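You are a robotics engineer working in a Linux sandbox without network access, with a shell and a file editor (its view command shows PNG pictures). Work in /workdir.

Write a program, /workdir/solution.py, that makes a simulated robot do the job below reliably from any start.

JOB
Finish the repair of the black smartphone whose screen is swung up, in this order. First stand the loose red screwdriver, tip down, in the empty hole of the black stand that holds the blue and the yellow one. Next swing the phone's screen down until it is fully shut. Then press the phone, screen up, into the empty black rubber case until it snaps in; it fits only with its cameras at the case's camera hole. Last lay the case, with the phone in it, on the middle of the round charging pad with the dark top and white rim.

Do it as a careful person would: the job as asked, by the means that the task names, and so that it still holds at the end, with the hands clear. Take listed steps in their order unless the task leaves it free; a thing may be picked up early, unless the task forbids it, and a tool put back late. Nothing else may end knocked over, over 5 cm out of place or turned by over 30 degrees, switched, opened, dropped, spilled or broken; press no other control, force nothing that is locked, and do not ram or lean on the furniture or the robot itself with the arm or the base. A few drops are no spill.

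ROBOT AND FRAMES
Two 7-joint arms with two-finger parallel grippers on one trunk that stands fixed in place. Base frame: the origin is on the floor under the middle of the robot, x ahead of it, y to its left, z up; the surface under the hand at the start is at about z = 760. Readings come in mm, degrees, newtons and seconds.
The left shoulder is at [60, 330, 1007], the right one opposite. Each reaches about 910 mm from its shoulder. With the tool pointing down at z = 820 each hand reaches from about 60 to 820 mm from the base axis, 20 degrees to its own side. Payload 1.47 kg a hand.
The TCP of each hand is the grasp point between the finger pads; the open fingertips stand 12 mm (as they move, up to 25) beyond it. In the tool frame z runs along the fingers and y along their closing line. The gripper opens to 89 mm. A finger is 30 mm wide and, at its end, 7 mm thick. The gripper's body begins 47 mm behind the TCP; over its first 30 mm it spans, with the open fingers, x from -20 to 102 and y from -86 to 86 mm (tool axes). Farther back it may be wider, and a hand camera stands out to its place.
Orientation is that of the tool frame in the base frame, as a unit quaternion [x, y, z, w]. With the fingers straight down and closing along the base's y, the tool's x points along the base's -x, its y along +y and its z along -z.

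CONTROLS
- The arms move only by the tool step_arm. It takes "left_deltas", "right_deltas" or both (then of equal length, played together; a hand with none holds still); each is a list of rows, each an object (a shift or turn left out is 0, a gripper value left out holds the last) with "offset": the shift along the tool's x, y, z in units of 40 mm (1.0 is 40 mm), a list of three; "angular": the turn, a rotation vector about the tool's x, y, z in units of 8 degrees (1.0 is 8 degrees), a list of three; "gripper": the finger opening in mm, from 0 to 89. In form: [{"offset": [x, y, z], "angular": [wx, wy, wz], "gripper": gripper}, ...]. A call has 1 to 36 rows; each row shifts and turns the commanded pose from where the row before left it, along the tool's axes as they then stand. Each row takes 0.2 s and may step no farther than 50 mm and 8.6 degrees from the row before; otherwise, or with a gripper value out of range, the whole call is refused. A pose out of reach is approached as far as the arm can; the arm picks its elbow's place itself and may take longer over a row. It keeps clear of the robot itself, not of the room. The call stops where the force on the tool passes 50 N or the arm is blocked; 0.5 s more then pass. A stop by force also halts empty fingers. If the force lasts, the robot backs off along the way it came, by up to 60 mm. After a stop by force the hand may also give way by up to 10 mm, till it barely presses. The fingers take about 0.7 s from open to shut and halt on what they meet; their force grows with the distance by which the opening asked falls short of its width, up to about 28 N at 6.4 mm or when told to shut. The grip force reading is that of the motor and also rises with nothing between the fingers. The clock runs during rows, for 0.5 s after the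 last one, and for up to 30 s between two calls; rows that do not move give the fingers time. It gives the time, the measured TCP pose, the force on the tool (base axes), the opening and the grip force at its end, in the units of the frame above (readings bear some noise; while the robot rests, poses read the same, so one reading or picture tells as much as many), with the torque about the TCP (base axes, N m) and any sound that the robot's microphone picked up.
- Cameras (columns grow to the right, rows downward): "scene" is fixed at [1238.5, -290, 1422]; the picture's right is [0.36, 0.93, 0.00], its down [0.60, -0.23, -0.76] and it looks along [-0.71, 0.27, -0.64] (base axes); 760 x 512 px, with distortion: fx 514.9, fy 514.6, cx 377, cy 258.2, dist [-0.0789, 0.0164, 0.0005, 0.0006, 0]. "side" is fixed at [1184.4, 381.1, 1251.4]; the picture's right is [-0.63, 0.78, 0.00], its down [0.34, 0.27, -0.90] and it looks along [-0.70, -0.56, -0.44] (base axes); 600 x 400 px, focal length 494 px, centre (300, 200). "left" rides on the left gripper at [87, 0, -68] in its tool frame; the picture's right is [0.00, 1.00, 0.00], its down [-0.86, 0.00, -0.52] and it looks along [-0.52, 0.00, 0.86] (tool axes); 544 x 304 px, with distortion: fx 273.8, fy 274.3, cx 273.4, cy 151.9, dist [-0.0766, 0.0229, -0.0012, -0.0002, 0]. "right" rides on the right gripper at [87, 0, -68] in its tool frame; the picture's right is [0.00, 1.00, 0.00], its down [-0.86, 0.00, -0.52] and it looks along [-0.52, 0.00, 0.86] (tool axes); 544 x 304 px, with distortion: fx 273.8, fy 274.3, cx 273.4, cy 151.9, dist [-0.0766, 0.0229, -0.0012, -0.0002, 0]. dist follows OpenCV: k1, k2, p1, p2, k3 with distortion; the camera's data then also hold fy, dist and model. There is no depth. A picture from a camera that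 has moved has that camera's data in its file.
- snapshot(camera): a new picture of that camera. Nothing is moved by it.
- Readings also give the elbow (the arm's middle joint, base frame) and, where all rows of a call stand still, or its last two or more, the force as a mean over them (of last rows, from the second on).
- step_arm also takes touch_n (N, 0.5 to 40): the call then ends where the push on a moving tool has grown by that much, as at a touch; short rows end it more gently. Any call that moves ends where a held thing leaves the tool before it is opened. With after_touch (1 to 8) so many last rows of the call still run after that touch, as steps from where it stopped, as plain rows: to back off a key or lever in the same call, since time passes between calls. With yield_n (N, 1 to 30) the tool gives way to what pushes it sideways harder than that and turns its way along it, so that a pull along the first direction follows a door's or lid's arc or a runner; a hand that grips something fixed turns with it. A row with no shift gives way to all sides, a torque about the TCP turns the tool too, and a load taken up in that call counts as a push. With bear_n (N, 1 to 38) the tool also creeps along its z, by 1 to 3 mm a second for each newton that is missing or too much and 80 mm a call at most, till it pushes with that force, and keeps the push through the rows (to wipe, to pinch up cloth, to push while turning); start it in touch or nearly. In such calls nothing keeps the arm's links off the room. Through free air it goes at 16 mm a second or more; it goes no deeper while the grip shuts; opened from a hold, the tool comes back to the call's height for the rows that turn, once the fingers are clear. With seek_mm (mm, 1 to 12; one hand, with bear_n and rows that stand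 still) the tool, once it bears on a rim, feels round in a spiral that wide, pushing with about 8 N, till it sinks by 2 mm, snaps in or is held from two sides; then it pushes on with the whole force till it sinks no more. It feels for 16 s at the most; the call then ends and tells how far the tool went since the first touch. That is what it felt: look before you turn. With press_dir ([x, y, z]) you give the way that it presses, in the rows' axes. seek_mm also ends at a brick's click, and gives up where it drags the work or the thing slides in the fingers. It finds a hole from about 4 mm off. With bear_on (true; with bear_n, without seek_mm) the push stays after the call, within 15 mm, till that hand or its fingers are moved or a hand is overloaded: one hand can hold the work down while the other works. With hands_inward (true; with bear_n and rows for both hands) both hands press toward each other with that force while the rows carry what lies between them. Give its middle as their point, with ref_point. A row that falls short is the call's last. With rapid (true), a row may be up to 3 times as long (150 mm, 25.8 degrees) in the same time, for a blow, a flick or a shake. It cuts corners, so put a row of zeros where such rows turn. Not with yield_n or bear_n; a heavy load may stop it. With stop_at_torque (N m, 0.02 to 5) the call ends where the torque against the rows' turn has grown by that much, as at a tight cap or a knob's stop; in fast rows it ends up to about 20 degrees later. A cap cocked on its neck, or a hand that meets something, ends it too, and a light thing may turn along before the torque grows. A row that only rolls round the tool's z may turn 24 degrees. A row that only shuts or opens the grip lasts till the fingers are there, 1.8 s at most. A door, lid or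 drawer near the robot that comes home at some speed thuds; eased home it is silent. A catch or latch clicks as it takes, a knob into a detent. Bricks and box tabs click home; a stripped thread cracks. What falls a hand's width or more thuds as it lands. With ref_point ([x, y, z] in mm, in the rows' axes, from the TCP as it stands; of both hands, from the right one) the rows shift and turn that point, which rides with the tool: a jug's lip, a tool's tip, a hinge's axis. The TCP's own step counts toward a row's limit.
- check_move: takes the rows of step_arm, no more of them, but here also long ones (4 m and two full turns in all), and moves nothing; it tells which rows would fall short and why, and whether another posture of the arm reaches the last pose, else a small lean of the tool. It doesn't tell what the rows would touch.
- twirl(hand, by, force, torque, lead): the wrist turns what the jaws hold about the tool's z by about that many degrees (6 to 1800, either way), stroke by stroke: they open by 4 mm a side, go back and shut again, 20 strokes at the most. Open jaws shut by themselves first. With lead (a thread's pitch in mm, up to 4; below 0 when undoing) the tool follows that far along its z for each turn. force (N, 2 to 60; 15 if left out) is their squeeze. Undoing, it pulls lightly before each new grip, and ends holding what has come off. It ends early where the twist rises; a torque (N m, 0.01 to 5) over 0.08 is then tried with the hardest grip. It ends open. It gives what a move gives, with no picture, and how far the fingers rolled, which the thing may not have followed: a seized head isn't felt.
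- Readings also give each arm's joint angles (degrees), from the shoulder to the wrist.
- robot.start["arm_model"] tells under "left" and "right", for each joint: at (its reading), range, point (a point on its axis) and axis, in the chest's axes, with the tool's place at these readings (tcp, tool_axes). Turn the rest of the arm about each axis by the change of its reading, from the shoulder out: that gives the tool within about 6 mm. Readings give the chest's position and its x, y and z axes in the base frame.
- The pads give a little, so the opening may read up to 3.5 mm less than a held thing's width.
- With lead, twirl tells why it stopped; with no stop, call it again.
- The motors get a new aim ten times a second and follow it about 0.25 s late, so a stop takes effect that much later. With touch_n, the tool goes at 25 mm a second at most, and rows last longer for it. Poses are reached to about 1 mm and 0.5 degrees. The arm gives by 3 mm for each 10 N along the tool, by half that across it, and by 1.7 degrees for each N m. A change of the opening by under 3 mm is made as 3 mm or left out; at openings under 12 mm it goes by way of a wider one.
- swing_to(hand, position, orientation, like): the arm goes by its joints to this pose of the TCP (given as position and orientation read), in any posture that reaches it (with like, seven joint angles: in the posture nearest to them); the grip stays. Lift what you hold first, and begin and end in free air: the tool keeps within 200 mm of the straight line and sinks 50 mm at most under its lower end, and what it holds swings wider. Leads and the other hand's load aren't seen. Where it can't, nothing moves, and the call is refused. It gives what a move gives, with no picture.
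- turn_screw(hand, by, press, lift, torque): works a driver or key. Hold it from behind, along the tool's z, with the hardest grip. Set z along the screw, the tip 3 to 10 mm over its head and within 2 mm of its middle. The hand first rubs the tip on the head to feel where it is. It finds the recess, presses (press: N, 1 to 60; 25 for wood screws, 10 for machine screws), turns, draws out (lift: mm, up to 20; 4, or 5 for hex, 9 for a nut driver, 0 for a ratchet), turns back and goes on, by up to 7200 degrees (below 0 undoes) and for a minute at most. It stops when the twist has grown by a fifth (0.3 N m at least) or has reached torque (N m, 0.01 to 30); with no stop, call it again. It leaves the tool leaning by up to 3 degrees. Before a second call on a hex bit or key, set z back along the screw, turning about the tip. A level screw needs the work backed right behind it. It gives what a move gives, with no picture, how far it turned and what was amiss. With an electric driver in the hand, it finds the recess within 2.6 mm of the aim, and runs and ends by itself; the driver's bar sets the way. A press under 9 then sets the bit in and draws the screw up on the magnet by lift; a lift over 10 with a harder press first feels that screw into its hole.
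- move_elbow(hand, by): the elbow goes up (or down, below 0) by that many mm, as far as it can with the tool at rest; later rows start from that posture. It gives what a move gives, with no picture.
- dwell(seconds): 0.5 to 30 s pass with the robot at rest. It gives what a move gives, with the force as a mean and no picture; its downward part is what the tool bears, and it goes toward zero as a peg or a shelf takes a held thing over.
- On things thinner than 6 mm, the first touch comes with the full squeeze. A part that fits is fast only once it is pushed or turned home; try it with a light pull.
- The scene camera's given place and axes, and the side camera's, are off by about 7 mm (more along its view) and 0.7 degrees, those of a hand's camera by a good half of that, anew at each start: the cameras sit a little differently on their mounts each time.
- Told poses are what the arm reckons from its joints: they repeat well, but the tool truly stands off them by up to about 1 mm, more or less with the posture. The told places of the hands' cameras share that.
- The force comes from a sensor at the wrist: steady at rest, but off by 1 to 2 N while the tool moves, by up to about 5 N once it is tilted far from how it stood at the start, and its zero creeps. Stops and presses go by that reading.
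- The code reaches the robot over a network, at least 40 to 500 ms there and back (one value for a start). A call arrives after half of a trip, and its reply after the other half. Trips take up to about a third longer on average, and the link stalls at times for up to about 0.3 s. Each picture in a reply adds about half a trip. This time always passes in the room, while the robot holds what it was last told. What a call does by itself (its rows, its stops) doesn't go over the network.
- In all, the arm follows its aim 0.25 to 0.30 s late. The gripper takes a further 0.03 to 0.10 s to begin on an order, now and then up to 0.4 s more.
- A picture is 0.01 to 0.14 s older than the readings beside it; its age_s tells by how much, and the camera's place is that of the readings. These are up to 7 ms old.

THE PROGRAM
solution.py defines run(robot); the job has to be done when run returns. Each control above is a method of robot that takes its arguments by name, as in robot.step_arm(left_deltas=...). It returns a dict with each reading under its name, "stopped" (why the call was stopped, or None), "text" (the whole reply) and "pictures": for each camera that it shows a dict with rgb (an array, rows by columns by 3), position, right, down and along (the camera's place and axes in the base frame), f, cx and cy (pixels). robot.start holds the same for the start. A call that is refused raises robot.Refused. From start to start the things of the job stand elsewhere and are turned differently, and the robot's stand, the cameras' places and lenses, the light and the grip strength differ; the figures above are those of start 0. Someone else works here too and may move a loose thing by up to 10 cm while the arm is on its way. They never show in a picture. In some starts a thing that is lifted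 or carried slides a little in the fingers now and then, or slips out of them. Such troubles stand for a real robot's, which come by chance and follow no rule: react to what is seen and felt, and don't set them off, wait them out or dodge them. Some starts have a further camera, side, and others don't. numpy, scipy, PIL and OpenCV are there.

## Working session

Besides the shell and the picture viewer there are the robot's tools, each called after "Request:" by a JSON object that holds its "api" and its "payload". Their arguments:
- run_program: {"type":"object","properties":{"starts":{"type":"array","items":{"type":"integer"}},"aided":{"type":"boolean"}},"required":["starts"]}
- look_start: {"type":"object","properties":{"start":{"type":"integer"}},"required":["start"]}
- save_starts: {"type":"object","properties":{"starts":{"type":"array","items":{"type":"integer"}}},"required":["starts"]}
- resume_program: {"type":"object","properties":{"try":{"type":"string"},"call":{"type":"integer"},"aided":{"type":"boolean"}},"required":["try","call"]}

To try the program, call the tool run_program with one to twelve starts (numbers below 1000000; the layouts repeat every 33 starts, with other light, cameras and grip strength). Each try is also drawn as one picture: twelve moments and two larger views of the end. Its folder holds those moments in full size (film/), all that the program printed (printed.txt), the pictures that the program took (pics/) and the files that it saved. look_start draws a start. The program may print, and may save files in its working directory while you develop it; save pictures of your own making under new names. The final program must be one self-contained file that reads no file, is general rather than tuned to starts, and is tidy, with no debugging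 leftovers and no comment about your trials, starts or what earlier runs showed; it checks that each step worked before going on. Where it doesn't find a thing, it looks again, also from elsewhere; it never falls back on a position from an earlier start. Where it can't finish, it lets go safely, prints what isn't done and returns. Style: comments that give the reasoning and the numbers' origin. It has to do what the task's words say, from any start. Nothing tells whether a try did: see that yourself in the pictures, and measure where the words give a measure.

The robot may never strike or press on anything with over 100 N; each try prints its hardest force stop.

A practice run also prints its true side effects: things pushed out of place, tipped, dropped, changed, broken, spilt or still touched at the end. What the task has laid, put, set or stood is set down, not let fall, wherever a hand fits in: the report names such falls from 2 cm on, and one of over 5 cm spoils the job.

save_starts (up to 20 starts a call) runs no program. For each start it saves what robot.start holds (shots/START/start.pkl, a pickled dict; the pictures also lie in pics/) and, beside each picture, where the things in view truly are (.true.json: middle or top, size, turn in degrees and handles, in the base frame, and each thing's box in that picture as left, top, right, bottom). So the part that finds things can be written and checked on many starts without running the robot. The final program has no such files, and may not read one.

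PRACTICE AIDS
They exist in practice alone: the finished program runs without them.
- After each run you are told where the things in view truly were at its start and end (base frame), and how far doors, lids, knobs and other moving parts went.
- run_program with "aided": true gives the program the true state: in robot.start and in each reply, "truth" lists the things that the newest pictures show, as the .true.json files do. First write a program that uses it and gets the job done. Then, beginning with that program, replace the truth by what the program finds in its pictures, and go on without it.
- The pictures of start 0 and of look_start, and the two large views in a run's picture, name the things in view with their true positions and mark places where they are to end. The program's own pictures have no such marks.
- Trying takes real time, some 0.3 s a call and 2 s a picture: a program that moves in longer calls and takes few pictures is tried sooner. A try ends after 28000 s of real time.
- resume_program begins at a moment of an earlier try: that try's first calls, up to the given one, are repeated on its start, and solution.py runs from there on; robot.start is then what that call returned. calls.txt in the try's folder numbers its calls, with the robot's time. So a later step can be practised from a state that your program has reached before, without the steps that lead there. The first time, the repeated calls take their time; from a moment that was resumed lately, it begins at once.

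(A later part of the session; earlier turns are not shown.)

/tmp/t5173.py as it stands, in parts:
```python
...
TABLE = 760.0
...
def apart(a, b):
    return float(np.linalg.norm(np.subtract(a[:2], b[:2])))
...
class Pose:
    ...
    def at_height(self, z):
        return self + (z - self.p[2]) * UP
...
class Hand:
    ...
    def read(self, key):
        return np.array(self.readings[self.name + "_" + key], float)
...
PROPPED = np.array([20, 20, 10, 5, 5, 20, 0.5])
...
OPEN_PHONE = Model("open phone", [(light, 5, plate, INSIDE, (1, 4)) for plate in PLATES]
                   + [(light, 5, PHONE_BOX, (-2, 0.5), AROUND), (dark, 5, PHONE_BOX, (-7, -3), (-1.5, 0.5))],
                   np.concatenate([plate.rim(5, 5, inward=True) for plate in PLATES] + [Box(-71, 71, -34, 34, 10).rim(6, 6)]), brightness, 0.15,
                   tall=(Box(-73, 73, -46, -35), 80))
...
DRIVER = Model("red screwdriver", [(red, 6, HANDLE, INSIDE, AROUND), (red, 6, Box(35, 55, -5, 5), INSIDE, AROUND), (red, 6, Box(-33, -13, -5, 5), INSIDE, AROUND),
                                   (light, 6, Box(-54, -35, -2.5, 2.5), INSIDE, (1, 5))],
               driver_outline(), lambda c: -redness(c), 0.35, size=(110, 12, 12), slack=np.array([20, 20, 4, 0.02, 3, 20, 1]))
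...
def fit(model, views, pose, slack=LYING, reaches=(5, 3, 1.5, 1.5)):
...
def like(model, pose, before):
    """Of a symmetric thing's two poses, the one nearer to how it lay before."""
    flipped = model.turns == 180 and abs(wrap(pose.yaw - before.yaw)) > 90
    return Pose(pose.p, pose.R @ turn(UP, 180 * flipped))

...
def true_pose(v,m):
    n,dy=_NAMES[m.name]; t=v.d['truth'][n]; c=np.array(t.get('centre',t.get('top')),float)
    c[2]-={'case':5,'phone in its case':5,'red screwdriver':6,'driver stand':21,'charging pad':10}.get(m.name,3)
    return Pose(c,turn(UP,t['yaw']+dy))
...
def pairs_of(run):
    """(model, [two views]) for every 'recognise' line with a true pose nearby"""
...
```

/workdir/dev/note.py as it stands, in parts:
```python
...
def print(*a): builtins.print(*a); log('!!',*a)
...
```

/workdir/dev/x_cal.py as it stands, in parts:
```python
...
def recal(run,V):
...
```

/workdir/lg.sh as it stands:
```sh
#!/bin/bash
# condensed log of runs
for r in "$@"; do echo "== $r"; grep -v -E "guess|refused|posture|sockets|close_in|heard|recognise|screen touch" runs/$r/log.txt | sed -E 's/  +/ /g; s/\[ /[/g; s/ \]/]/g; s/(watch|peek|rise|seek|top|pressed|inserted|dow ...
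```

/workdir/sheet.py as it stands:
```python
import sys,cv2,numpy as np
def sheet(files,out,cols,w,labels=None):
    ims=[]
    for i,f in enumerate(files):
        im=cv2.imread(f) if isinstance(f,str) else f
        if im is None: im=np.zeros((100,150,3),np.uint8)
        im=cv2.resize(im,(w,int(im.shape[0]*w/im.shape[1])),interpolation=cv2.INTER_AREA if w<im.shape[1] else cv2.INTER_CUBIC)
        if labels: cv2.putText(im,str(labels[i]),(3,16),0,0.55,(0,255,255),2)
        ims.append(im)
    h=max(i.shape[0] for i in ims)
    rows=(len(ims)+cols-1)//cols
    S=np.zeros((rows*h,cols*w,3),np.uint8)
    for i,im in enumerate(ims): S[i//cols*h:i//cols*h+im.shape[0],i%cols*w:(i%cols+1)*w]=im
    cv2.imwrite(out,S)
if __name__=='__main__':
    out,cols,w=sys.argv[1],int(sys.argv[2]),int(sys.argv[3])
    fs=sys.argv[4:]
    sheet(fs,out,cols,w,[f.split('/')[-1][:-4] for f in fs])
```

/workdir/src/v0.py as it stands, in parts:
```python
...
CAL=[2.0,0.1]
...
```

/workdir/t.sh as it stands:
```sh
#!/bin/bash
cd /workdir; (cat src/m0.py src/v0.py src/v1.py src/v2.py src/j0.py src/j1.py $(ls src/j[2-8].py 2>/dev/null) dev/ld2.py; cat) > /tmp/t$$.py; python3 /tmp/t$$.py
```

```bash
cd /workdir && cat src/j2* src/j9* dev/note.py dev/ld2.py dev/x_cal.py; ls runs | tail -30; ls dev
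```

```text
HAND_OUTLINE = [Box(-22, 22, -88, 88, 10), Box(-40, 112, -42, 42, 20)]

def flat_hold(model, flip, along):
    return Pose([along, 0, fingertip(model.width) + 2.3], tool(flip))

def level(pose, height=TABLE):
    return Pose(pose.p, turn(UP, pose.yaw)).at_height(height)

def room_by_stand(bench, thing, hold):
    rods = (thing * hold).local(bench.rods)
    return min([(box.distance(rods) - np.repeat([12, 4], 3)).min() for box in HAND_OUTLINE]
               + [CASE_BOX.distance(thing.local(bench.rods[:3])).min() - 12])

def flat_routes(bench, thing, hold, height, goals):
    start, goal = level(thing, max(height, thing.p[2] + 15)), goals[0]
    outward = unit(np.cross(goal.p - start.p + [1e-3, 0, 0], UP))
    outward *= np.sign(outward @ (start.p - bench.rods[1]))
    half = wrap(goal.yaw - start.yaw) / 2
    for swing in (half, half - np.sign(half) * 180):
        routes = []
        for bow in (0, 40, 80, 120):
            route = [start, Pose((start.p + goal.p) / 2 + bow * outward, turn(UP, start.yaw + swing)), *goals]
            rooms = np.array([room_by_stand(bench, pose, hold) for pose in path(start, route[1:], [0] * len(route), 20, 12)])
            tight = np.maximum(15 - rooms, 0)
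            routes.append((tight.max() ** 2 / 40 + tight.mean() / 4 + bow / 80 + abs(swing) / 90, route))
        cost, route = min(routes, key=lambda entry: entry[0])
        yield cost, route, [pose * hold for pose in (thing + 70 * UP, thing, *route)]

def pick_flat(bench, hand, model, hold, hidden=None):
    hand.set_opening(89)
    bench.close_in(hand, model, lambda pose: pose * hold + 70 * UP, hidden)
    hand.go(bench.poses[model] * hold + 20 * UP)
    thing = bench.close_in(hand, model, lambda pose: pose * hold + 20 * UP, hidden)
    if hand.touch(thing * hold, 4, step=3) and hand.pose.p[2] > (thing * hold).p[2] + 3.5:
        raise Trouble(f"the fingers met something beside the {model.name}")
    across = hand.pose.R[:, 1]
    hand.grasp(model, thing + across * (across @ (hand.pose.p - thing.p)))

def watch_phone(hand, reaches, least):
    before = hand.pose * hand.grip_pose
    pose, support = fit(SHUT_PHONE, [hand.look(past_load=False)], before, np.array([20, 1, 0.02, 0.02, 0.02, 1, 0.5]), reaches)
    note('watch', hand.load, pose, round(support, 2), before.local(pose.p))
    if support < 0.35:
        raise Trouble("the phone has shifted in the fingers")
    if apart(pose.point([73, 0, 0]), before.point([73, 0, 0])) > least:
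        hand.grip_pose = hand.pose.inverse() * pose

def lower_into_case(bench, phone, case):
    options = []
    for flip in (0, 180):
        hold = flat_hold(SHUT_PHONE, flip, -2)
        peeks = []
        for side in (-1, 1):
            spots = [Pose(case.point(hold.R @ [14, side * y, -30]), case.R) for y in (36, 28, 20, 12)]
            peeks.append(next((spot for spot in spots if room_by_stand(bench, spot, hold) > 3), spots[-1]))
        peeks.sort(key=lambda pose: apart(pose.p, phone.p))
        options += [(cost, (hold, route), poses) for cost, route, poses in flat_routes(bench, phone, hold, TABLE + 30, [*peeks, case + 8 * UP])]
    hand, (hold, (start, via, *peeks, _)) = bench.choose(options)
    pick_flat(bench, hand, SHUT_PHONE, hold, case.point(CASED_PHONE.hull))
    watch_phone(hand, (4, 2, 1.5, 1.5), 0)
    hand.go(hand.placing(start), step=10)
    for way in ([via], [case + 25 * UP]):
        hand.go(*map(hand.placing, [*way, peeks[0]]), step=30, angle=7)
        views = [hand.look()]
        hand.go(hand.placing(peeks[1]), step=20)
        views.append(hand.look())
        seen, support = fit(CASED_PHONE, views, case, reaches=(6, 4, 2, 1.5, 1.5))
        note('peek', CASE, seen, round(support, 2), case.local(seen.p), wrap(seen.yaw - case.yaw))
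        if support < 0.7:
            raise Trouble("the case is not where it was")
        case = bench.poses[CASE] = level(seen)
        watch_phone(hand, (10, 6, 3, 1.5, 1.5), 1.8)
        hand.go(hand.placing(case + 14 * UP), step=10)
        hand.settle(hand.placing(case + 14 * UP))
        hand.touch(hand.placing(case + 4 * UP), 2.5, step=1.5)
        note('rise', SHUT_PHONE, hand.pose * hand.grip_pose, (hand.pose * hand.grip_pose).p - case.p)
        if (hand.pose * hand.grip_pose).p[2] < TABLE + 9:
            break
    hand.release()
    bench.poses[SHUT_PHONE] = case
    hand.go(hand.pose + 35 * UP, step=20)
    return hand, hold

def press_home(bench, hand, hold):
    case = bench.poses[CASE]
    for along in (0, 0, 40, -40):
        if along or hand.opening < 30:
            hand.set_opening(89)
            hand.go(case * hold + 25 * UP)
            hand.touch(case * hold, 4, step=3)
            hand.set_opening(0)
            hand.set_opening(89)
            hand.go(case * hold + 40 * UP)
        hand.set_opening(20)
        spot = case * Pose([along, 0, fingertip(20)], hold.R)
        hand.go(spot + 24 * UP)
        met = hand.touch(spot + 5 * UP, step=1.5)
        note('top', SHUT_PHONE, case, hand.pose.p[2] - spot.p[2], hand.sounds)
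        snapped = met and hand.press_until("snap")
        note('pressed', SHUT_PHONE, case, hand.pose.p[2] - spot.p[2], hand.sounds, hand.read('force'))
        hand.go(spot + 50 * UP)
        if snapped or not met:
            return snapped
    raise Trouble("the phone doesn't snap in")

def case_phone(bench):
    case, phone = bench.poses.get(CASE), bench.poses[SHUT_PHONE]
    if case and apart(case.p, phone.p) < 120:
        case = bench.inspect(CASE, case) or case
        phone = bench.inspect(SHUT_PHONE, phone, case.point(CASED_PHONE.hull))
    else:
        case = bench.find(CASE)
        phone = bench.find(SHUT_PHONE, case.point(CASED_PHONE.hull))
    if phone and apart(phone.p, case.p) > 12:
        hand, hold = lower_into_case(bench, phone, case)
    else:
        holds = [flat_hold(SHUT_PHONE, flip, -2) for flip in (0, 180)]
        hand, hold = bench.choose([(-min(room_by_stand(bench, case, hold), 15), hold, [case * hold + 70 * UP, case * hold]) for hold in holds])
    if not press_home(bench, hand, hold):
        bench.find(SHUT_PHONE, bench.poses[CASE].point(CASED_PHONE.hull))
        raise Trouble("the case is still empty")
    bench.poses[CASED_PHONE] = bench.poses[CASE]


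def study_pad(bench):
    pad = bench.find(PAD)
    views, top = bench.close_views, pad.p + 10 * UP
    hand = bench.hands_near(top)[0]
    for yaw in (125, 0, -125):
        view = hand.look_at(top, bearing(top - hand.shoulder) + yaw, 0)
        views += [view] if view else []
    bench.poses[PAD] = fit(PAD, views, pad)[0]
    bench.ways = ways_onto_pad(views, bench.poses[PAD].p + 10 * UP)

def on_pad(pad, yaw, along, across, height=10):
    return Pose(pad.p + turn(UP, yaw) @ [along, across, height], turn(UP, yaw))

def slide_home(bench, hand, home):
    if apart((hand.pose * hand.grip_pose).p, home.p) > 3:
        height = max((hand.pose * hand.grip_pose).p[2], home.p[2]) + 1.5
        hand.go(hand.placing(level(hand.pose * hand.grip_pose, height)), step=5, angle=2)
        met = hand.touch(hand.placing(home + 1.5 * UP), 4, step=4)
        note('slid', CASED_PHONE, hand.pose * hand.grip_pose, met, (hand.pose * hand.grip_pose).p - home.p, hand.read('force'))
        hand.touch(hand.pose.at_height(hand.placing(home).p[2] - 1), 2.5, step=1)
    bench.poses[CASED_PHONE] = level(hand.pose * hand.grip_pose, home.p[2])
    hand.release()
    hand.go(hand.pose + 60 * UP, step=15)

def carry_to_pad(bench, case):
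    pad, options = bench.poses[PAD], []
    for way, flip in itertools.product(bench.ways, (0, 180)):
        hold = flat_hold(CASED_PHONE, flip, way.grip)
        entry, home = on_pad(pad, way.yaw, -way.back, way.off + way.aside), on_pad(pad, way.yaw, 0, way.off)
        peeks = [on_pad(pad, way.yaw, -25 * hold.R[0, 0] - way.grip, y, way.height) for y in (-80, 80)]
        peek = max(peeks, key=lambda pose: min(room_by_stand(bench, pose, hold), 20) * 20 - apart(pose.p, case.p))
        options += [(way.cost + cost, (way, hold, route), poses)
                    for cost, route, poses in flat_routes(bench, case, hold, TABLE + 42, [peek, entry.at_height(peek.p[2]), entry, home])]
    hand, (way, hold, (start, via, peek, above, entry, home)) = bench.choose(options)
    note('way', None, None, [round(float(x), 1) for x in way], round(hold.yaw), hand.name, [start, via, peek, above, home], hold)
    bench.way = way, hold
    pick_flat(bench, hand, CASED_PHONE, hold)
    hand.go(hand.placing(start), step=10)
    hand.go(hand.placing(via), hand.placing(peek), step=30, angle=7)
    seen, support = fit(PAD, [hand.look()], pad)
    note('peek', PAD, seen, support, seen.p - pad.p)
    if support < 0.4 or apart(seen.p, pad.p) > 5:
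        bench.ways = None
        raise Trouble("the pad is not where it was")
    hand.go(hand.placing(above), step=25)
    met = hand.touch(hand.placing(entry + -0.5 * UP), 2.5, step=3)
    note('down', CASED_PHONE, hand.pose * hand.grip_pose, met, (hand.pose * hand.grip_pose).p - entry.p, hand.read('force'))
    slide_home(bench, hand, home)

def shift_on_pad(bench, case):
    way, hold = bench.way
    home = on_pad(bench.poses[PAD], way.yaw, 0, way.off)
    hand, _ = bench.choose([(0, None, [case * hold + 70 * UP, case * hold, home * hold])])
    pick_flat(bench, hand, CASED_PHONE, hold)
    slide_home(bench, hand, home)

def lies_on_middle(bench, case):
    views = bench.close_views
    pad, support = fit(PAD_RIM, [view.without(case.point(CASED_PHONE.hull)) for view in views], bench.poses[PAD], reaches=(10, 6, 3, 1.5))
    if support > 0.4:
        bench.poses[PAD] = pad
    charging = max(green(view.colours(case.point(grid((0, 0), 22, 1.0, 10)))[0]).sum() for view in views)
    note('laid', CASED_PHONE, case, np.degrees(np.arccos(case.R[2, 2])), 'green', charging)
    note('pad', PAD, pad, support, case.local(pad.p))
    return charging > 60 and apart(case.p, bench.poses[PAD].p) < 12 and case.R[2, 2] > np.cos(np.radians(4))

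def lay_on_pad(bench):
    if not bench.ways:
        study_pad(bench)
    case = bench.find(CASED_PHONE)
    if not (bench.way and CASE_BOX.distance(case.local(bench.poses[PAD].p)) < 36 and bench.attempt != 3):
        carry_to_pad(bench, case)
    elif lies_on_middle(bench, case):
        return
    else:
        shift_on_pad(bench, case)
    if not lies_on_middle(bench, bench.find(CASED_PHONE)):
        raise Trouble("the case isn't flat on the middle of the pad")

def let_go(bench):
    for hand in bench.hands:
        if hand.holds:
            try:
                hand.put_back()
            except Trouble:
                if hand.holds:
                    hand.move([hand.pose.at_height(TABLE + 10)], step=3, touch_n=3)
        if hand.load:
            bench.poses[hand.load] = level(hand.pose * hand.grip_pose)
            hand.release()
        hand.rise(CRUISE)


STEPS = [("stand the red screwdriver in its hole", stand_driver), ("shut the phone's screen", shut_screen),
         ("press the phone into its case", case_phone), ("lay the case on the charging pad", lay_on_pad)]

def run(robot):
    bench = Bench(robot)
    for number, (name, step) in enumerate(STEPS):
        for bench.attempt in range(6):
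            try:
                step(bench)
                break
            except (Trouble, robot.Refused) as trouble:
                print(f"Trying to {name}: {trouble}.")
                let_go(bench)
        else:
            print("Not done: " + "; ".join(name for name, _ in STEPS[number:]) + ".")
            break
    for hand in bench.hands:
        hand.park()

import builtins, pickle, time
np.set_printoptions(precision=1, suppress=True, linewidth=200)
_log=open('log.txt','w'); _T={}; _S={'t':0,'n':0}
def log(*a): builtins.print('t%.0f #%d'%(_S['t'],_S['n']),*a,file=_log,flush=True)
def print(*a): builtins.print(*a); log('!!',*a)
_NAMES={'case':('black phone case',180),'phone in its case':('black phone case',180),'open phone':('black smartphone',180),'shut phone':('black smartphone',180),'red screwdriver':('red precision screwdriver',-90),'driver stand':('black driver stand',90),'charging pad':('charging pad',0)}
def note(tag,model,pose,*a):
    s=''
    if tag=='way':
        *a,route,hold=a; t=_T.get('black driver stand')
        if t:
            R=turn(UP,t['yaw']+135); b=np.array(t['centre'],float)+R@[367,50,0]; L=path(route[0],route[1:],[0]*9,10,5)
            a+=['bottle',min(CASE_BOX.distance(p.local(b)) for p in L)-25,min(box.distance((p*hold).local(b)) for p in L for box in HAND_OUTLINE)-25]
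    if model is not None:
        n,dy=_NAMES[model.name]; t=_T.get(n); s='%s %s yaw %.1f'%(model.name,pose.p,pose.yaw)
        if t:
            c=np.array(t.get('centre',t.get('top')),float); mid=pose.point([0,0,6 if model is DRIVER else 3])
            s+=' ERR %s %.1f tilt %s/%.0f'%(mid-c,(pose.yaw-t['yaw']-dy+model.turns/2)%model.turns-model.turns/2,t.get('tilt'),np.degrees(np.arcsin(np.clip(pose.R[2,0],-1,1))))
    log(tag,s,*[round(x,2) if isinstance(x,float) else x for x in a])
class _Spy:
    def __init__(s,robot): s.r=robot; s.start=robot.start; s.Refused=robot.Refused; s.see(robot.start)
    def see(s,r):
        _S['t']=r.get('t',_S['t'])
        for t in r.get('truth') or []: _T[t['name']]=t
    def __getattr__(s,n):
        def f(**k):
            _S['n']+=1
            try: r=getattr(s.r,n)(**k)
            except s.r.Refused as e: log('   refused',n,k.get('hand'),np.array(k.get('position',0)),str(e)[:90]); raise
            s.see(r)
            if n=='snapshot': _S['pic']=r['pictures'][k['camera']]
            if n=='check_move' and any('short' in x for x in r): log('   short',list(k)[0],r['text'][:110].replace('\n',' '))
            if r.get('stopped') and 'as much as was asked' not in r['stopped']: log('   STOP',r['stopped'][:100])
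            if r.get('heard'): log('   heard',r['heard'])
            if n in('swing_to','step_arm'):
                h=k.get('hand') or ('left' if 'left_deltas' in k else 'right'); q=np.array(r[h+'_joint angles'])
                if abs(q[2])>45 or abs(q[4])>70 or q[5]<10 or abs(q[6])>170: log('   posture',n,h,np.array(r[h+'_position']),q.round())
            return r
        return f
_views=[]
_look=Hand.look
def _mylook(self,past_load=True):
    v=_look(self,past_load); _views.append(dict(pic=_S['pic'],n=_S['n'],hand=self.name,p=self.pose.p,R=self.pose.R,w=self.opening,mount=self.mount.copy(),load=self.load and self.load.name,grip=self.load and (self.grip_pose.p,self.grip_pose.R),truth={k:_T[k] for k,_ in _NAMES.values() if k in _T},q=self.read('joint angles')))
    return v
Hand.look=_mylook
_run=run
def run(robot):
    t=time.time()
    try: _run(_Spy(robot))
    finally:
        pickle.dump(_views,open('views.pkl','wb')); log('end, real %.0f s'%(time.time()-t))
import glob,json,sys,os,pickle
sys.path.insert(0,'/workdir')
from sheet import sheet
np.set_printoptions(precision=1, suppress=True, linewidth=170)
def note(*a): pass
def loadv(run):
    out={}
    for d in pickle.load(open(run+'/views.pkl','rb')):
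        v=View(d['pic'],d['mount'],Pose(d['p'],d['R']),d['w']); v.d=d; out[d['n']]=v
    return out
_NAMES={'case':('black phone case',180),'phone in its case':('black phone case',180),'open phone':('black smartphone',180),'shut phone':('black smartphone',180),'red screwdriver':('red precision screwdriver',-90),'driver stand':('black driver stand',90),'charging pad':('charging pad',0)}
def true_pose(v,m):
    n,dy=_NAMES[m.name]; t=v.d['truth'][n]; c=np.array(t.get('centre',t.get('top')),float)
    c[2]-={'case':5,'phone in its case':5,'red screwdriver':6,'driver stand':21,'charging pad':10}.get(m.name,3)
    return Pose(c,turn(UP,t['yaw']+dy))
def draw(v,m=None,pose=None,s=2,mask=False):
    im=v.rgb[...,::-1].copy()
    if mask: im[v.clear==0]=im[v.clear==0]*0.6+[60,0,60]
    im=cv2.resize(np.clip(255*(im/255)**0.7,0,255).astype(np.uint8),None,fx=s,fy=s,interpolation=cv2.INTER_CUBIC)
    if m is not None:
        o=m.outline; eye=pose.local(v.place); f=((eye[:2]-o[:,:2])*o[:,4:]).sum(1)>0
        for u in v.pixels(pose.point(np.c_[o[:,:2],np.where(f,o[:,2],o[:,3])]))[0]: cv2.circle(im,tuple(int(x) for x in (u+0.5)*s),1,(0,255,255),-1)
    return im
def load15(run):
    def pic(f):
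        d=json.load(open(f[:-4]+'.json')); d['rgb']=cv2.imread(f)[...,::-1]; return d
    D=json.load(open(run+'/data.json')); M={'left':np.zeros(6),'right':np.zeros(6)}
    fs=[f for f in sorted(glob.glob(run+'/pics/*.png')) if not os.path.basename(f).startswith('000')]
    V=[]
    for h in M:
        d=pic(f'{run}/pics/000_{h}.png'); R=tool(180); v=View(d,M[h],Pose(np.array(d['position'])-R@CAMERA_AT,R),89); v.tag='survey'; v.hand=h; V.append(v)
    for f,(tag,h,p,R,w) in zip(fs,D['tags']):
        v=View(pic(f),M[h],Pose(p,np.array(R)),w); v.tag=tag; v.hand=h; V.append(v)
    for v in V: v.d={'truth':D['truth']}
    for h in M: calibrate([v for v in V if v.tag=='survey' and v.hand==h])
    return V
RUNS=sorted(glob.glob('/workdir/runs/015_*'))
def pairs_of(run):
    """(model, [two views]) for every 'recognise' line with a true pose nearby"""
    import re
    V=loadv(run); ns=sorted(V); out=[]
    M={m.name:m for m in (CASE,SHUT_PHONE,CASED_PHONE,OPEN_PHONE,DRIVER,STAND,PAD)}
    for l in open(run+'/log.txt'):
        m=re.match(r't\d+ #(\d+) recognise (.*?) \[(.*?)\] yaw (\S+) ERR \[(.*?)\]',l)
        if m:
            n=int(m[1]); e=np.array(m[5].split(),float); p=np.array(m[3].split(),float)
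            if np.hypot(*e[:2])<8:
                k=[x for x in ns if x<=n][-2:]; out.append((M[m[2]],[V[x] for x in k],Pose(p,turn(UP,float(m[4]))),n))
    return V,out
def start_view(run,h,mount):
    d=json.load(open(f'{run}/pics/000_{h}.json')); d['rgb']=cv2.imread(f'{run}/pics/000_{h}.png')[...,::-1]
    R=tool(180); return View(d,mount,Pose(np.array(d['position'])-R@CAMERA_AT,R),89)
def recal(run,V):
    M={}
    for h in ('left','right'):
        M[h]=np.zeros(6); vs=[v for n,v in V.items() if v.d['hand']==h]
        for v in vs: v.mount=M[h]
        DBG['h']={}
        calibrate([start_view(run,h,M[h])]+[v for v in vs if v.d['n']<=18])
        M[h+'h']=np.concatenate(list(DBG['h'].values()))
    return M
015_start13
015_start15
015_start17
015_start21
015_start23
015_start6
016_start21
017_start10
018_start21
019_start15
020_start0
021_start0
022_start0
022_start2
023_start10
023_start13
024_start10
024_start13
025_start1
025_start10
025_start20
025_start3
026_start1
027_start1
028_start0
028_start2
028_start4
028_start5
028_start6
028_start7
c1.py
c2.py
c3.py
com.py
e1.py
e2.py
e3.py
e4.py
e5.py
kin0.py
ld.py
ld2.py
lib0.py
note.py
show.sh
t1.py
t2.py
t3.py
t4.py
t5.py
t6.py
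t7.py
t_kin.py
vis0.py
x_cal.py
x_icon.py
x_snap.py
```

```bash
cd /workdir && ./t.sh <<'EOF'
exec(open('dev/x_cal.py').read())
runs=sorted(glob.glob('runs/028_*')+glob.glob('runs/025_*')+glob.glob('runs/024_*'))
data=[(r,)+pairs_of(r) for r in runs]
for cal in ([2,0.0],[6.5,0.1],[6.5,0.05],[6.5,0.2]):
    CAL[:]=cal; H=collections.defaultdict(list); E=[]
    for r,V,P in data:
        recal(r,V)
        seen=set()
        for m,vs,pose,n in P:
            if m in seen or m in (DRIVER,OPEN_PHONE): continue
            seen.add(m)
            try: t=true_pose(vs[-1],m)
            except KeyError: continue
            t=t.at_height(TABLE)
            p0=like(m,t,pose)
            p,s=fit(m,vs,p0); E.append(apart(p.p,t.p))
            q,s2=fit(m,vs,p,PROPPED,(8,5,3,1.5,1.5))
            H[m.name].append(q.p[2]-TABLE)
    print(cal,'xy',np.mean(E).round(2),np.max(E).round(2))
    for k,v in H.items(): print('   ',k,np.array(v))
EOF
```

```text
[2, 0.0] xy 1.22 2.13
    driver stand [-2.5 -2.7  1.  -3.5 -2.7  4.5 -4.6 -3.9 -1.7 -2.3 -6.  -0.7]
    case [-3.  -2.7 -0.9 -3.3  0.7  1.4 -3.  -3.6 -2.  -2.4 -2.5 -1.8]
    shut phone [3.7 2.9 0.9 3.9 1.9 4.4 1.8 2.5 5.9 7.2 0.8 1.9]
    charging pad [-1.8 -2.7  2.3 -1.6 -2.3  4.9 -4.  -2.5  1. ]
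    phone in its case [-4.1 -3.3 -0.4 -2.8  0.1  2.9 -3.2 -3.2 -0.9]
[6.5, 0.1] xy 1.24 2.19
    driver stand [-4.2 -3.7 -0.4 -3.7 -3.4 -1.1 -3.1 -2.9 -2.2 -2.9 -4.9 -2. ]
    case [-4.2 -2.8 -1.7 -3.4 -0.3 -1.4 -1.7 -2.7 -2.1 -1.6 -2.3 -2.3]
    shut phone [2.9 2.2 0.5 1.9 0.9 0.  1.3 1.  3.2 3.3 1.5 1.4]
    charging pad [-3.4 -3.4  0.9 -2.  -2.9 -0.7 -2.3 -1.6 -0. ]
    phone in its case [-5.5 -3.9 -1.4 -2.8 -1.1 -2.1 -1.5 -2.2 -1.7]
[6.5, 0.05] xy 1.23 2.2
    driver stand [-3.2 -3.3  0.  -3.3 -3.   1.5 -3.4 -3.1 -1.9 -1.2 -5.1 -1.8]
    case [-3.7 -2.7 -1.4 -3.   0.  -0.1 -2.1 -2.8 -1.9 -1.3 -2.3 -2.2]
    shut phone [3.1 2.3 0.6 2.4 1.2 2.1 1.2 1.3 3.6 4.4 1.2 1.5]
    charging pad [-2.6 -3.   1.3 -1.6 -2.6  1.9 -2.6 -1.7  0.2]
    phone in its case [-4.8 -3.6 -1.1 -2.4 -0.8  0.1 -1.9 -2.3 -1.5]
[6.5, 0.2] xy 1.25 2.1
    driver stand [-5.5 -4.7 -1.3 -5.1 -4.  -3.3 -3.9 -3.9 -2.8 -5.7 -5.3 -3.1]
    case [-5.2 -3.3 -2.1 -4.3 -0.2 -3.1 -1.9 -3.3 -2.7 -2.8 -1.9 -2.8]
    shut phone [ 3.3  2.8  0.9  2.5  0.9 -1.9  1.6  0.8  3.3  3.2  2.1  1.7]
    charging pad [-4.9 -4.6 -0.1 -3.3 -3.7 -3.1 -2.7 -2.5 -1.1]
    phone in its case [-6.8 -4.8 -2.2 -4.  -1.  -4.  -1.9 -3.1 -2.6]
```

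```bash
cd /workdir && N=70 ./lg.sh 028_start7 028_start0
```

```text
== 028_start7
t50 #27 choose left 3.66
t57 #34 !! Trying to stand the red screwdriver in its hole: the red screwdriver is not where it was.
t86 #50 choose left 3.68
t110 #63 watch ERR [0.3 -1.4 2.8] 50.5 tilt 1/90 0.82 [-0.6 -0.7 -0.8]
t117 #67 peck red screwdriver [445.8 -214.2 829.9] yaw 0.2 ERR [0.2 -1.1 2.9] -115.8 tilt 0/90 [0. 0.] False [0. -0.2 14.9] [0.8 -0.7 -0.2]
t119 #69 inserted ERR [0.4 -0.4 2.8] -115.8 tilt 0/90 [0.2 -0.5 6.8] 0.0
t149 #83 choose left 2.93
t168 #92 screen pressed 9.0 ['click'] [0.1 -0.2 0.2]
t197 #105 choose left 8.16
t207 #115 watch ERR [-0.5 0.3 0.] 0.4 tilt 0/0 0.99 [-2.9 1.1 -0.]
t209 #116 STOP stopped in row 4 (left hand): the held thing left the tool; the commanded pose is now the measured o
t209 #116 !! Trying to press the phone into its case: the shut phone slipped out of the fingers.
t235 #129 choose left 8.17
t246 #139 watch ERR [0.3 -0.4 0.] 0.3 tilt 0/0 0.99 [-1.8 1.2 -0.]
t248 #140 STOP stopped in row 4 (left hand): the held thing left the tool; the commanded pose is now the measured o
t248 #140 !! Trying to press the phone into its case: the shut phone slipped out of the fingers.
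t275 #154 choose right 9.43
t287 #164 watch ERR [0.7 1.4 0.] -0.0 tilt 0/0 0.96 [-0.8 1.3 -0.]
t294 #169 peek ERR [0.8 1. -2.] -0.4 tilt 0/0 1.0 [0. -0. -0.] -0.03
t294 #170 watch ERR [1.1 0.9 -0.] -0.6 tilt 0/-0 0.69 [-0.8 0.8 -0.]
t301 #176 rise ERR [0.7 -0.5 0.2] -0.4 tilt 1/0 [-0.1 0.5 9.2]
t304 #180 peek ERR [0.9 1.1 -2.] -0.5 tilt 0/-0 1.0 [-0. 0.1 0.] -0.11
t304 #181 watch ERR [1. 0.8 -0.6] -0.5 tilt 0/-0 0.64 [-0.8 1.1 -0.]
t311 #186 rise ERR [1.7 -0.7 -0.6] -0.5 tilt 0/-0 [-0.2 0.2 8.4]
t317 #191 top ERR [0.9 -0.9 -5.] 0.5 tilt 3/0 14.73 []
t326 #195 pressed ERR [0.9 -0.9 -5.] -0.5 tilt 3/0 13.53 [] [-7.4 -7.2 38.4]
t327 #196 STOP stopped in row 1 (right hand): the held thing left the tool; the commanded pose is now the measured 
t342 #206 top ERR [0.9 -0.9 -5.] -0.5 tilt 3/0 14.63 []
t350 #210 pressed ERR [0.9 -0.9 -5.] -0.5 tilt 3/0 13.93 [] [-8.4 -7.2 38.4]
t351 #211 STOP stopped in row 1 (right hand): the held thing left the tool; the commanded pose is now the measured 
t366 #221 top ERR [-0.1 -1.9 -5.] -0.5 tilt 3/0 12.43 []
t375 #225 pressed ERR [-0.1 -1.9 -5.] -0.5 tilt 3/0 11.43 [] [-8.6 -6.4 39.4]
t376 #226 STOP stopped in row 1 (right hand): the held thing left the tool; the commanded pose is now the measured 
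t390 #236 top ERR [-0.1 -1.9 -5.] 0.5 tilt 3/0 16.63 []
t398 #240 pressed ERR [-1.1 -2.9 -5.] 0.5 tilt 3/0 15.53 [] [-5.6 -6.6 38.2]
t400 #241 STOP stopped in row 1 (right hand): the held thing left the tool; the commanded pose is now the measured 
t400 #242 !! Trying to press the phone into its case: the phone doesn't snap in.
t418 #253 choose left -8.17
t428 #259 top ERR [-1.1 -2.9 -5.] 0.5 tilt 3/0 15.03 ['click']
t433 #262 STOP stopped in row 3 (left hand): the force on the tool passed its limit at 62 N (the readings are from 
t433 #262 pressed ERR [-1.1 -0.9 -2.] 0.5 tilt 0/0 10.73 ['click', 'snap'] [-1.7 0.7 2.7]
t467 #279 choose right 5.18
t471 #282 way [1.1, 204.0, -3.0, 0.0, 0.0, 0.0, 51.0] 180 right bottle 96.74 57.74
t482 #290 STOP stopped in row 15 (right hand): the held thing left the tool; the commanded pose is now the measured
t482 #290 !! Trying to lay the case on the charging pad: the phone in its case slipped out of the fingers.
t492 #297 choose right 4.2
t498 #300 way [1.1, 204.0, -3.0, 0.0, 0.0, 0.0, 51.0] 180 right bottle 96.74 57.74
t507 #309 peek ERR [-0.1 0.9 -7.] 0.0 tilt None/-0 1.0 [-0.1 0.4 -0.]
t512 #311 down ERR [0. 0.2 -3.2] 0.1 tilt 1/0 False [-0. -0.3 -0.2] [0.2 0.4 -0.8]
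t523 #318 laid ERR [0.2 0.4 -2.] 0.2 tilt 1/0 0.0 green 288.50323
t523 #318 pad ERR [1. 0.3 -7.] 0.0 tilt None/-0 0.91 [0.6 1. -10.]
t526 #319 end, real 596 s
== 028_start0
t50 #27 choose left 4.11
t70 #40 watch ERR [0.6 1.8 -1.5] 174.8 tilt 3/87 1.0 [-1.9 0.2 -2.1]
t77 #44 peck red screwdriver [473.9 -184.6 830.] yaw -35.4 ERR [1. 2.4 -2.] 55.6 tilt 5/90 [0. 0.] False [-0.4 -0.2 15.] [-0.3 -0.5 -0.1]
t80 #46 inserted ERR [1.5 2.4 -2.2] 55.6 tilt 5/90 [0.1 0.8 1.8] 0.0
t110 #60 choose left 3.0
t131 #70 screen pressed 8.6 ['click'] [-6. 2.8 13.8]
t159 #84 choose left 3.14
t172 #94 watch ERR [0.1 -1. 0.] 0.1 tilt 0/-0 1.0 [1. -0.6 -0.]
t178 #99 peek ERR [0.4 -1.6 -2.] 0.5 tilt 0/0 0.99 [-0.8 -1.4 0.] 0.43
t178 #100 watch ERR [1.3 -1. -0.7] -0.2 tilt 0/0 0.9 [-1. 0.1 -0.]
t186 #106 rise ERR [1.3 -0.7 -0.4] 0.3 tilt 0/0 [-0. -0.1 9.6]
t189 #110 peek ERR [0.6 -1.7 -2.] 0.5 tilt 0/0 0.99 [-0.1 -0.2 0.] 0.02
t189 #111 watch ERR [1. -1.7 -0.8] 0.2 tilt 0/-0 0.9 [-0.9 -0.1 -0.]
t197 #117 rise ERR [1.4 -0. -0.2] 0.2 tilt 0/-0 [-0.1 0.7 8.8]
t205 #122 top ERR [0.6 -1.7 -2.] 0.5 tilt 0/0 10.13 ['click', 'snap']
t205 #122 pressed ERR [0.6 -1.7 -2.] 0.5 tilt 0/0 10.13 ['click', 'snap'] [-0.2 0. 1.2]
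t241 #139 choose right 16.01
t245 #142 way [5.1, 264.0, -15.0, 3.0, 0.0, 12.0, 42.0] 0 right bottle 37.26 17.24
t260 #151 peek ERR [-0.8 -1.8 -7.] -0.0 tilt None/-0 1.0 [0.7 -0.9 -0.]
t264 #153 down ERR [0.3 -1.9 3.4] 0.2 tilt 4/0 True [-0.1 -0.5 9.4] [-0.4 0. -1.]
t267 #155 slid ERR [-0.3 -1.6 3.3] -0.7 tilt 4/0 True [8.2 -1.4 9.3] [-1.1 1.1 0.5]
t278 #163 laid ERR [-1.2 -0.7 -2.] 0.3 tilt 1/-0 0.0 green 266.72787
t278 #163 pad ERR [-2.4 -0.9 -7.] 0.0 tilt None/0 0.95 [0.4 -12.3 -10.]
t278 #163 !! Trying to lay the case on the charging pad: the case isn't flat on the middle of the pad.
t284 #167 laid ERR [-1.2 -0.9 -2.] 0.3 tilt 1/0 0.0 green 267.65686
t284 #167 pad ERR [-2.5 -1.2 -7.] 0.0 tilt None/0 0.82 [0.5 -12.3 -10.]
t284 #167 choose right 3.2
t297 #178 slid ERR [-0.4 -2.3 -1.2] -1.0 tilt 1/0 False [0.1 0.2 1.8] [-0.2 0.3 -1.6]
t310 #186 laid ERR [-1. -1.5 -2.] 0.3 tilt 1/-0 0.0 green 267.92682
t310 #186 pad ERR [-1.6 -1.2 -7.] 0.0 tilt None/0 1.0 [1.1 -3.5 -10.]
t312 #187 end, real 365 s
```

```bash
cd /workdir && sed -n '/#105 choose/,/#262 pressed/p' runs/028_start7/log.txt | cut -c1-210 | grep -v guess; sed -n '186,200p;254,264p' runs/028_start7/calls.txt | cut -c1-250
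```

```text
t197 #105 choose  left 8.16
t202 #110 close_in shut phone [543.1  47.9 760. ] yaw 37.3 ERR [1.1 0.9 0. ] 0.3 tilt 0/0 0.84
t203 #112 close_in shut phone [544.3  48.4 760. ] yaw 37.3 ERR [2.3 1.4 0. ] 0.3 tilt 0/0 0.83
t207 #115 watch shut phone [541.5  47.3 760. ] yaw 37.4 ERR [-0.5  0.3  0. ] 0.4 tilt 0/0 0.99 [-2.9  1.1 -0. ]
t209 #116    STOP stopped in row 4 (left hand): the held thing left the tool; the commanded pose is now the measured o
t209 #116 !! Trying to press the phone into its case: the shut phone slipped out of the fingers.
t223 #123 recognise case [ 367.7 -102.7  760. ] yaw -45.5 ERR [ 0.7  1.3 -2. ] -0.5 tilt 0/0 2 0.74 0.98
t235 #129 recognise shut phone [541.9  46.8 760. ] yaw 37.3 ERR [-0.1 -0.2  0. ] 0.3 tilt 0/-0 2 0.94 0.97
t235 #129 choose  left 8.17
t241 #134 close_in shut phone [543.6  47.8 760. ] yaw 37.3 ERR [1.6 0.8 0. ] 0.3 tilt 0/0 0.86
t242 #136 close_in shut phone [543.6  48.6 760. ] yaw 37.4 ERR [1.6 1.6 0. ] 0.4 tilt 0/0 0.83
t246 #139 watch shut phone [541.3  48.6 760. ] yaw 37.3 ERR [ 0.3 -0.4  0. ] 0.3 tilt 0/0 0.99 [-1.8  1.2 -0. ]
t248 #140    STOP stopped in row 4 (left hand): the held thing left the tool; the commanded pose is now the measured o
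t248 #140 !! Trying to press the phone into its case: the shut phone slipped out of the fingers.
t261 #147 recognise case [ 367.8 -103.   760. ] yaw -45.4 ERR [ 0.8  1.  -2. ] -0.4 tilt 0/0 2 0.78 0.98
t273 #153 recognise shut phone [544.   42.9 760. ] yaw 37.3 ERR [ 0.  -0.1  0. ] 0.3 tilt 0/-0 2 0.95 0.96
t275 #154 choose  right 9.43
t279 #155    posture swing_to right [542.6  41.8 954.8] [  19.   30.   25.   81.  -13.   72. -172.]
t281 #157    posture step_arm right [542.6  41.6 849.4] [  20.   36.   22.   90.  -15.   58. -171.]
t282 #158    posture step_arm right [542.5  41.4 849.9] [  20.   36.   22.   90.  -15.   58. -171.]
t282 #159 close_in shut phone [545.3  45.1 760. ] yaw 37.0 ERR [1.3 2.1 0. ] -0.0 tilt 0/0 0.89
t283 #161 close_in shut phone [546.1  44.9 760. ] yaw 36.9 ERR [2.1 1.9 0. ] -0.1 tilt 0/0 0.86
t287 #164 watch shut phone [544.7  45.4 760. ] yaw 37.0 ERR [0.7 1.4 0. ] -0.0 tilt 0/0 0.96 [-0.8  1.3 -0. ]
t294 #169 peek case [ 367.8 -103.   760. ] yaw -45.4 ERR [ 0.8  1.  -2. ] -0.4 tilt 0/0 1.0 [ 0. -0. -0.] -0.03
t294 #170 watch shut phone [ 333.1 -117.1  790. ] yaw -45.6 ERR [ 1.1  0.9 -0. ] -0.6 tilt 0/-0 0.69 [-0.8  0.8 -0. ]
t301 #176 rise shut phone [ 367.7 -102.5  769.2] yaw -45.4 ERR [ 0.7 -0.5  0.2] -0.4 tilt 1/0 [-0.1  0.5  9.2]
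t304 #180 peek case [ 367.9 -102.9  760. ] yaw -45.5 ERR [ 0.9  1.1 -2. ] -0.5 tilt 0/-0 1.0 [-0.   0.1  0. ] -0.11
t304 #181 watch shut phone [ 332.  -117.2  789.4] yaw -45.5 ERR [ 1.   0.8 -0.6] -0.5 tilt 0/-0 0.64 [-0.8  1.1 -0. ]
t311 #186 rise shut phone [ 367.7 -102.7  768.4] yaw -45.5 ERR [ 1.7 -0.7 -0.6] -0.5 tilt 0/-0 [-0.2  0.2  8.4]
t317 #191 top shut phone [ 367.9 -102.9  760. ] yaw -45.5 ERR [ 0.9 -0.9 -5. ] 0.5 tilt 3/0 14.73 []
t326 #195 pressed shut phone [ 367.9 -102.9  760. ] yaw -45.5 ERR [ 0.9 -0.9 -5. ] -0.5 tilt 3/0 13.53 [] [-7.4 -7.2 38.4]
t327 #196    STOP stopped in row 1 (right hand): the held thing left the tool; the commanded pose is now the measured 
t342 #206 top shut phone [ 367.9 -102.9  760. ] yaw -45.5 ERR [ 0.9 -0.9 -5. ] -0.5 tilt 3/0 14.63 []
t350 #210 pressed shut phone [ 367.9 -102.9  760. ] yaw -45.5 ERR [ 0.9 -0.9 -5. ] -0.5 tilt 3/0 13.93 [] [-8.4 -7.2 38.4]
t351 #211    STOP stopped in row 1 (right hand): the held thing left the tool; the commanded pose is now the measured 
t366 #221 top shut phone [ 367.9 -102.9  760. ] yaw -45.5 ERR [-0.1 -1.9 -5. ] -0.5 tilt 3/0 12.43 []
t375 #225 pressed shut phone [ 367.9 -102.9  760. ] yaw -45.5 ERR [-0.1 -1.9 -5. ] -0.5 tilt 3/0 11.43 [] [-8.6 -6.4 39.4]
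t376 #226    STOP stopped in row 1 (right hand): the held thing left the tool; the commanded pose is now the measured 
t390 #236 top shut phone [ 367.9 -102.9  760. ] yaw -45.5 ERR [-0.1 -1.9 -5. ] 0.5 tilt 3/0 16.63 []
t398 #240 pressed shut phone [ 367.9 -102.9  760. ] yaw -45.5 ERR [-1.1 -2.9 -5. ] 0.5 tilt 3/0 15.53 [] [-5.6 -6.6 38.2]
t400 #241    STOP stopped in row 1 (right hand): the held thing left the tool; the commanded pose is now the measured 
t400 #242 !! Trying to press the phone into its case: the phone doesn't snap in.
t409 #248 recognise case [ 359.5 -111.2  760. ] yaw -63.0 ERR [-9.5 -9.2 -2. ] -17.0 tilt 0/-0 2 0.31 0.24
t415 #252 recognise shut phone [ 426.8 -220.5  760. ] yaw -45.0 ERR [  57.8 -120.5   -5. ] 1.0 tilt 3/-0 2 0.4 0.56
t418 #253 choose  left -8.17
t422 #254    posture swing_to left [ 366.3 -102.2  955. ] [  52.   12.    3.  104.   -0.   64. -170.]
t428 #259 top shut phone [ 367.9 -102.9  760. ] yaw -45.5 ERR [-1.1 -2.9 -5. ] 0.5 tilt 3/0 15.03 ['click']
t430 #260    posture step_arm left [ 368.9 -103.4  799.4] [  52.   25.    2.  113.   -1.   42. -170.]
t432 #261    posture step_arm left [ 369.3 -103.7  799.2] [  52.   25.    3.  113.   -1.   42. -170.]
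t433 #262    STOP stopped in row 3 (left hand): the force on the tool passed its limit at 62 N (the readings are from 
t433 #262    heard snap
t433 #262    posture step_arm left [ 369.5 -104.5  795.4] [  52.   26.    3.  113.   -2.   42. -170.]
t433 #262 pressed shut phone [ 367.9 -102.9  760. ] yaw -45.5 ERR [-1.1 -0.9 -2. ] 0.5 tilt 0/0 10.73 ['click', 'snap'] [-1.7  0.7  2.7]
186 310.7 s step_arm
187 311.8 s step_arm
188 312.9 s step_arm
189 314.1 s step_arm
190 315.0 s step_arm
191 317.4 s step_arm
192 319.8 s step_arm
193 322.3 s step_arm
194 324.1 s step_arm
195 326.0 s step_arm
196 327.1 s step_arm
197 328.0 s step_arm
198 329.5 s step_arm
199 330.4 s step_arm
200 332.9 s step_arm
254 421.8 s swing_to
255 422.0 s check_move
256 423.2 s step_arm
257 424.7 s step_arm
258 425.8 s step_arm
259 428.0 s step_arm
260 429.9 s step_arm
261 431.8 s step_arm
262 432.9 s step_arm
263 434.0 s step_arm
264 435.8 s step_arm
```

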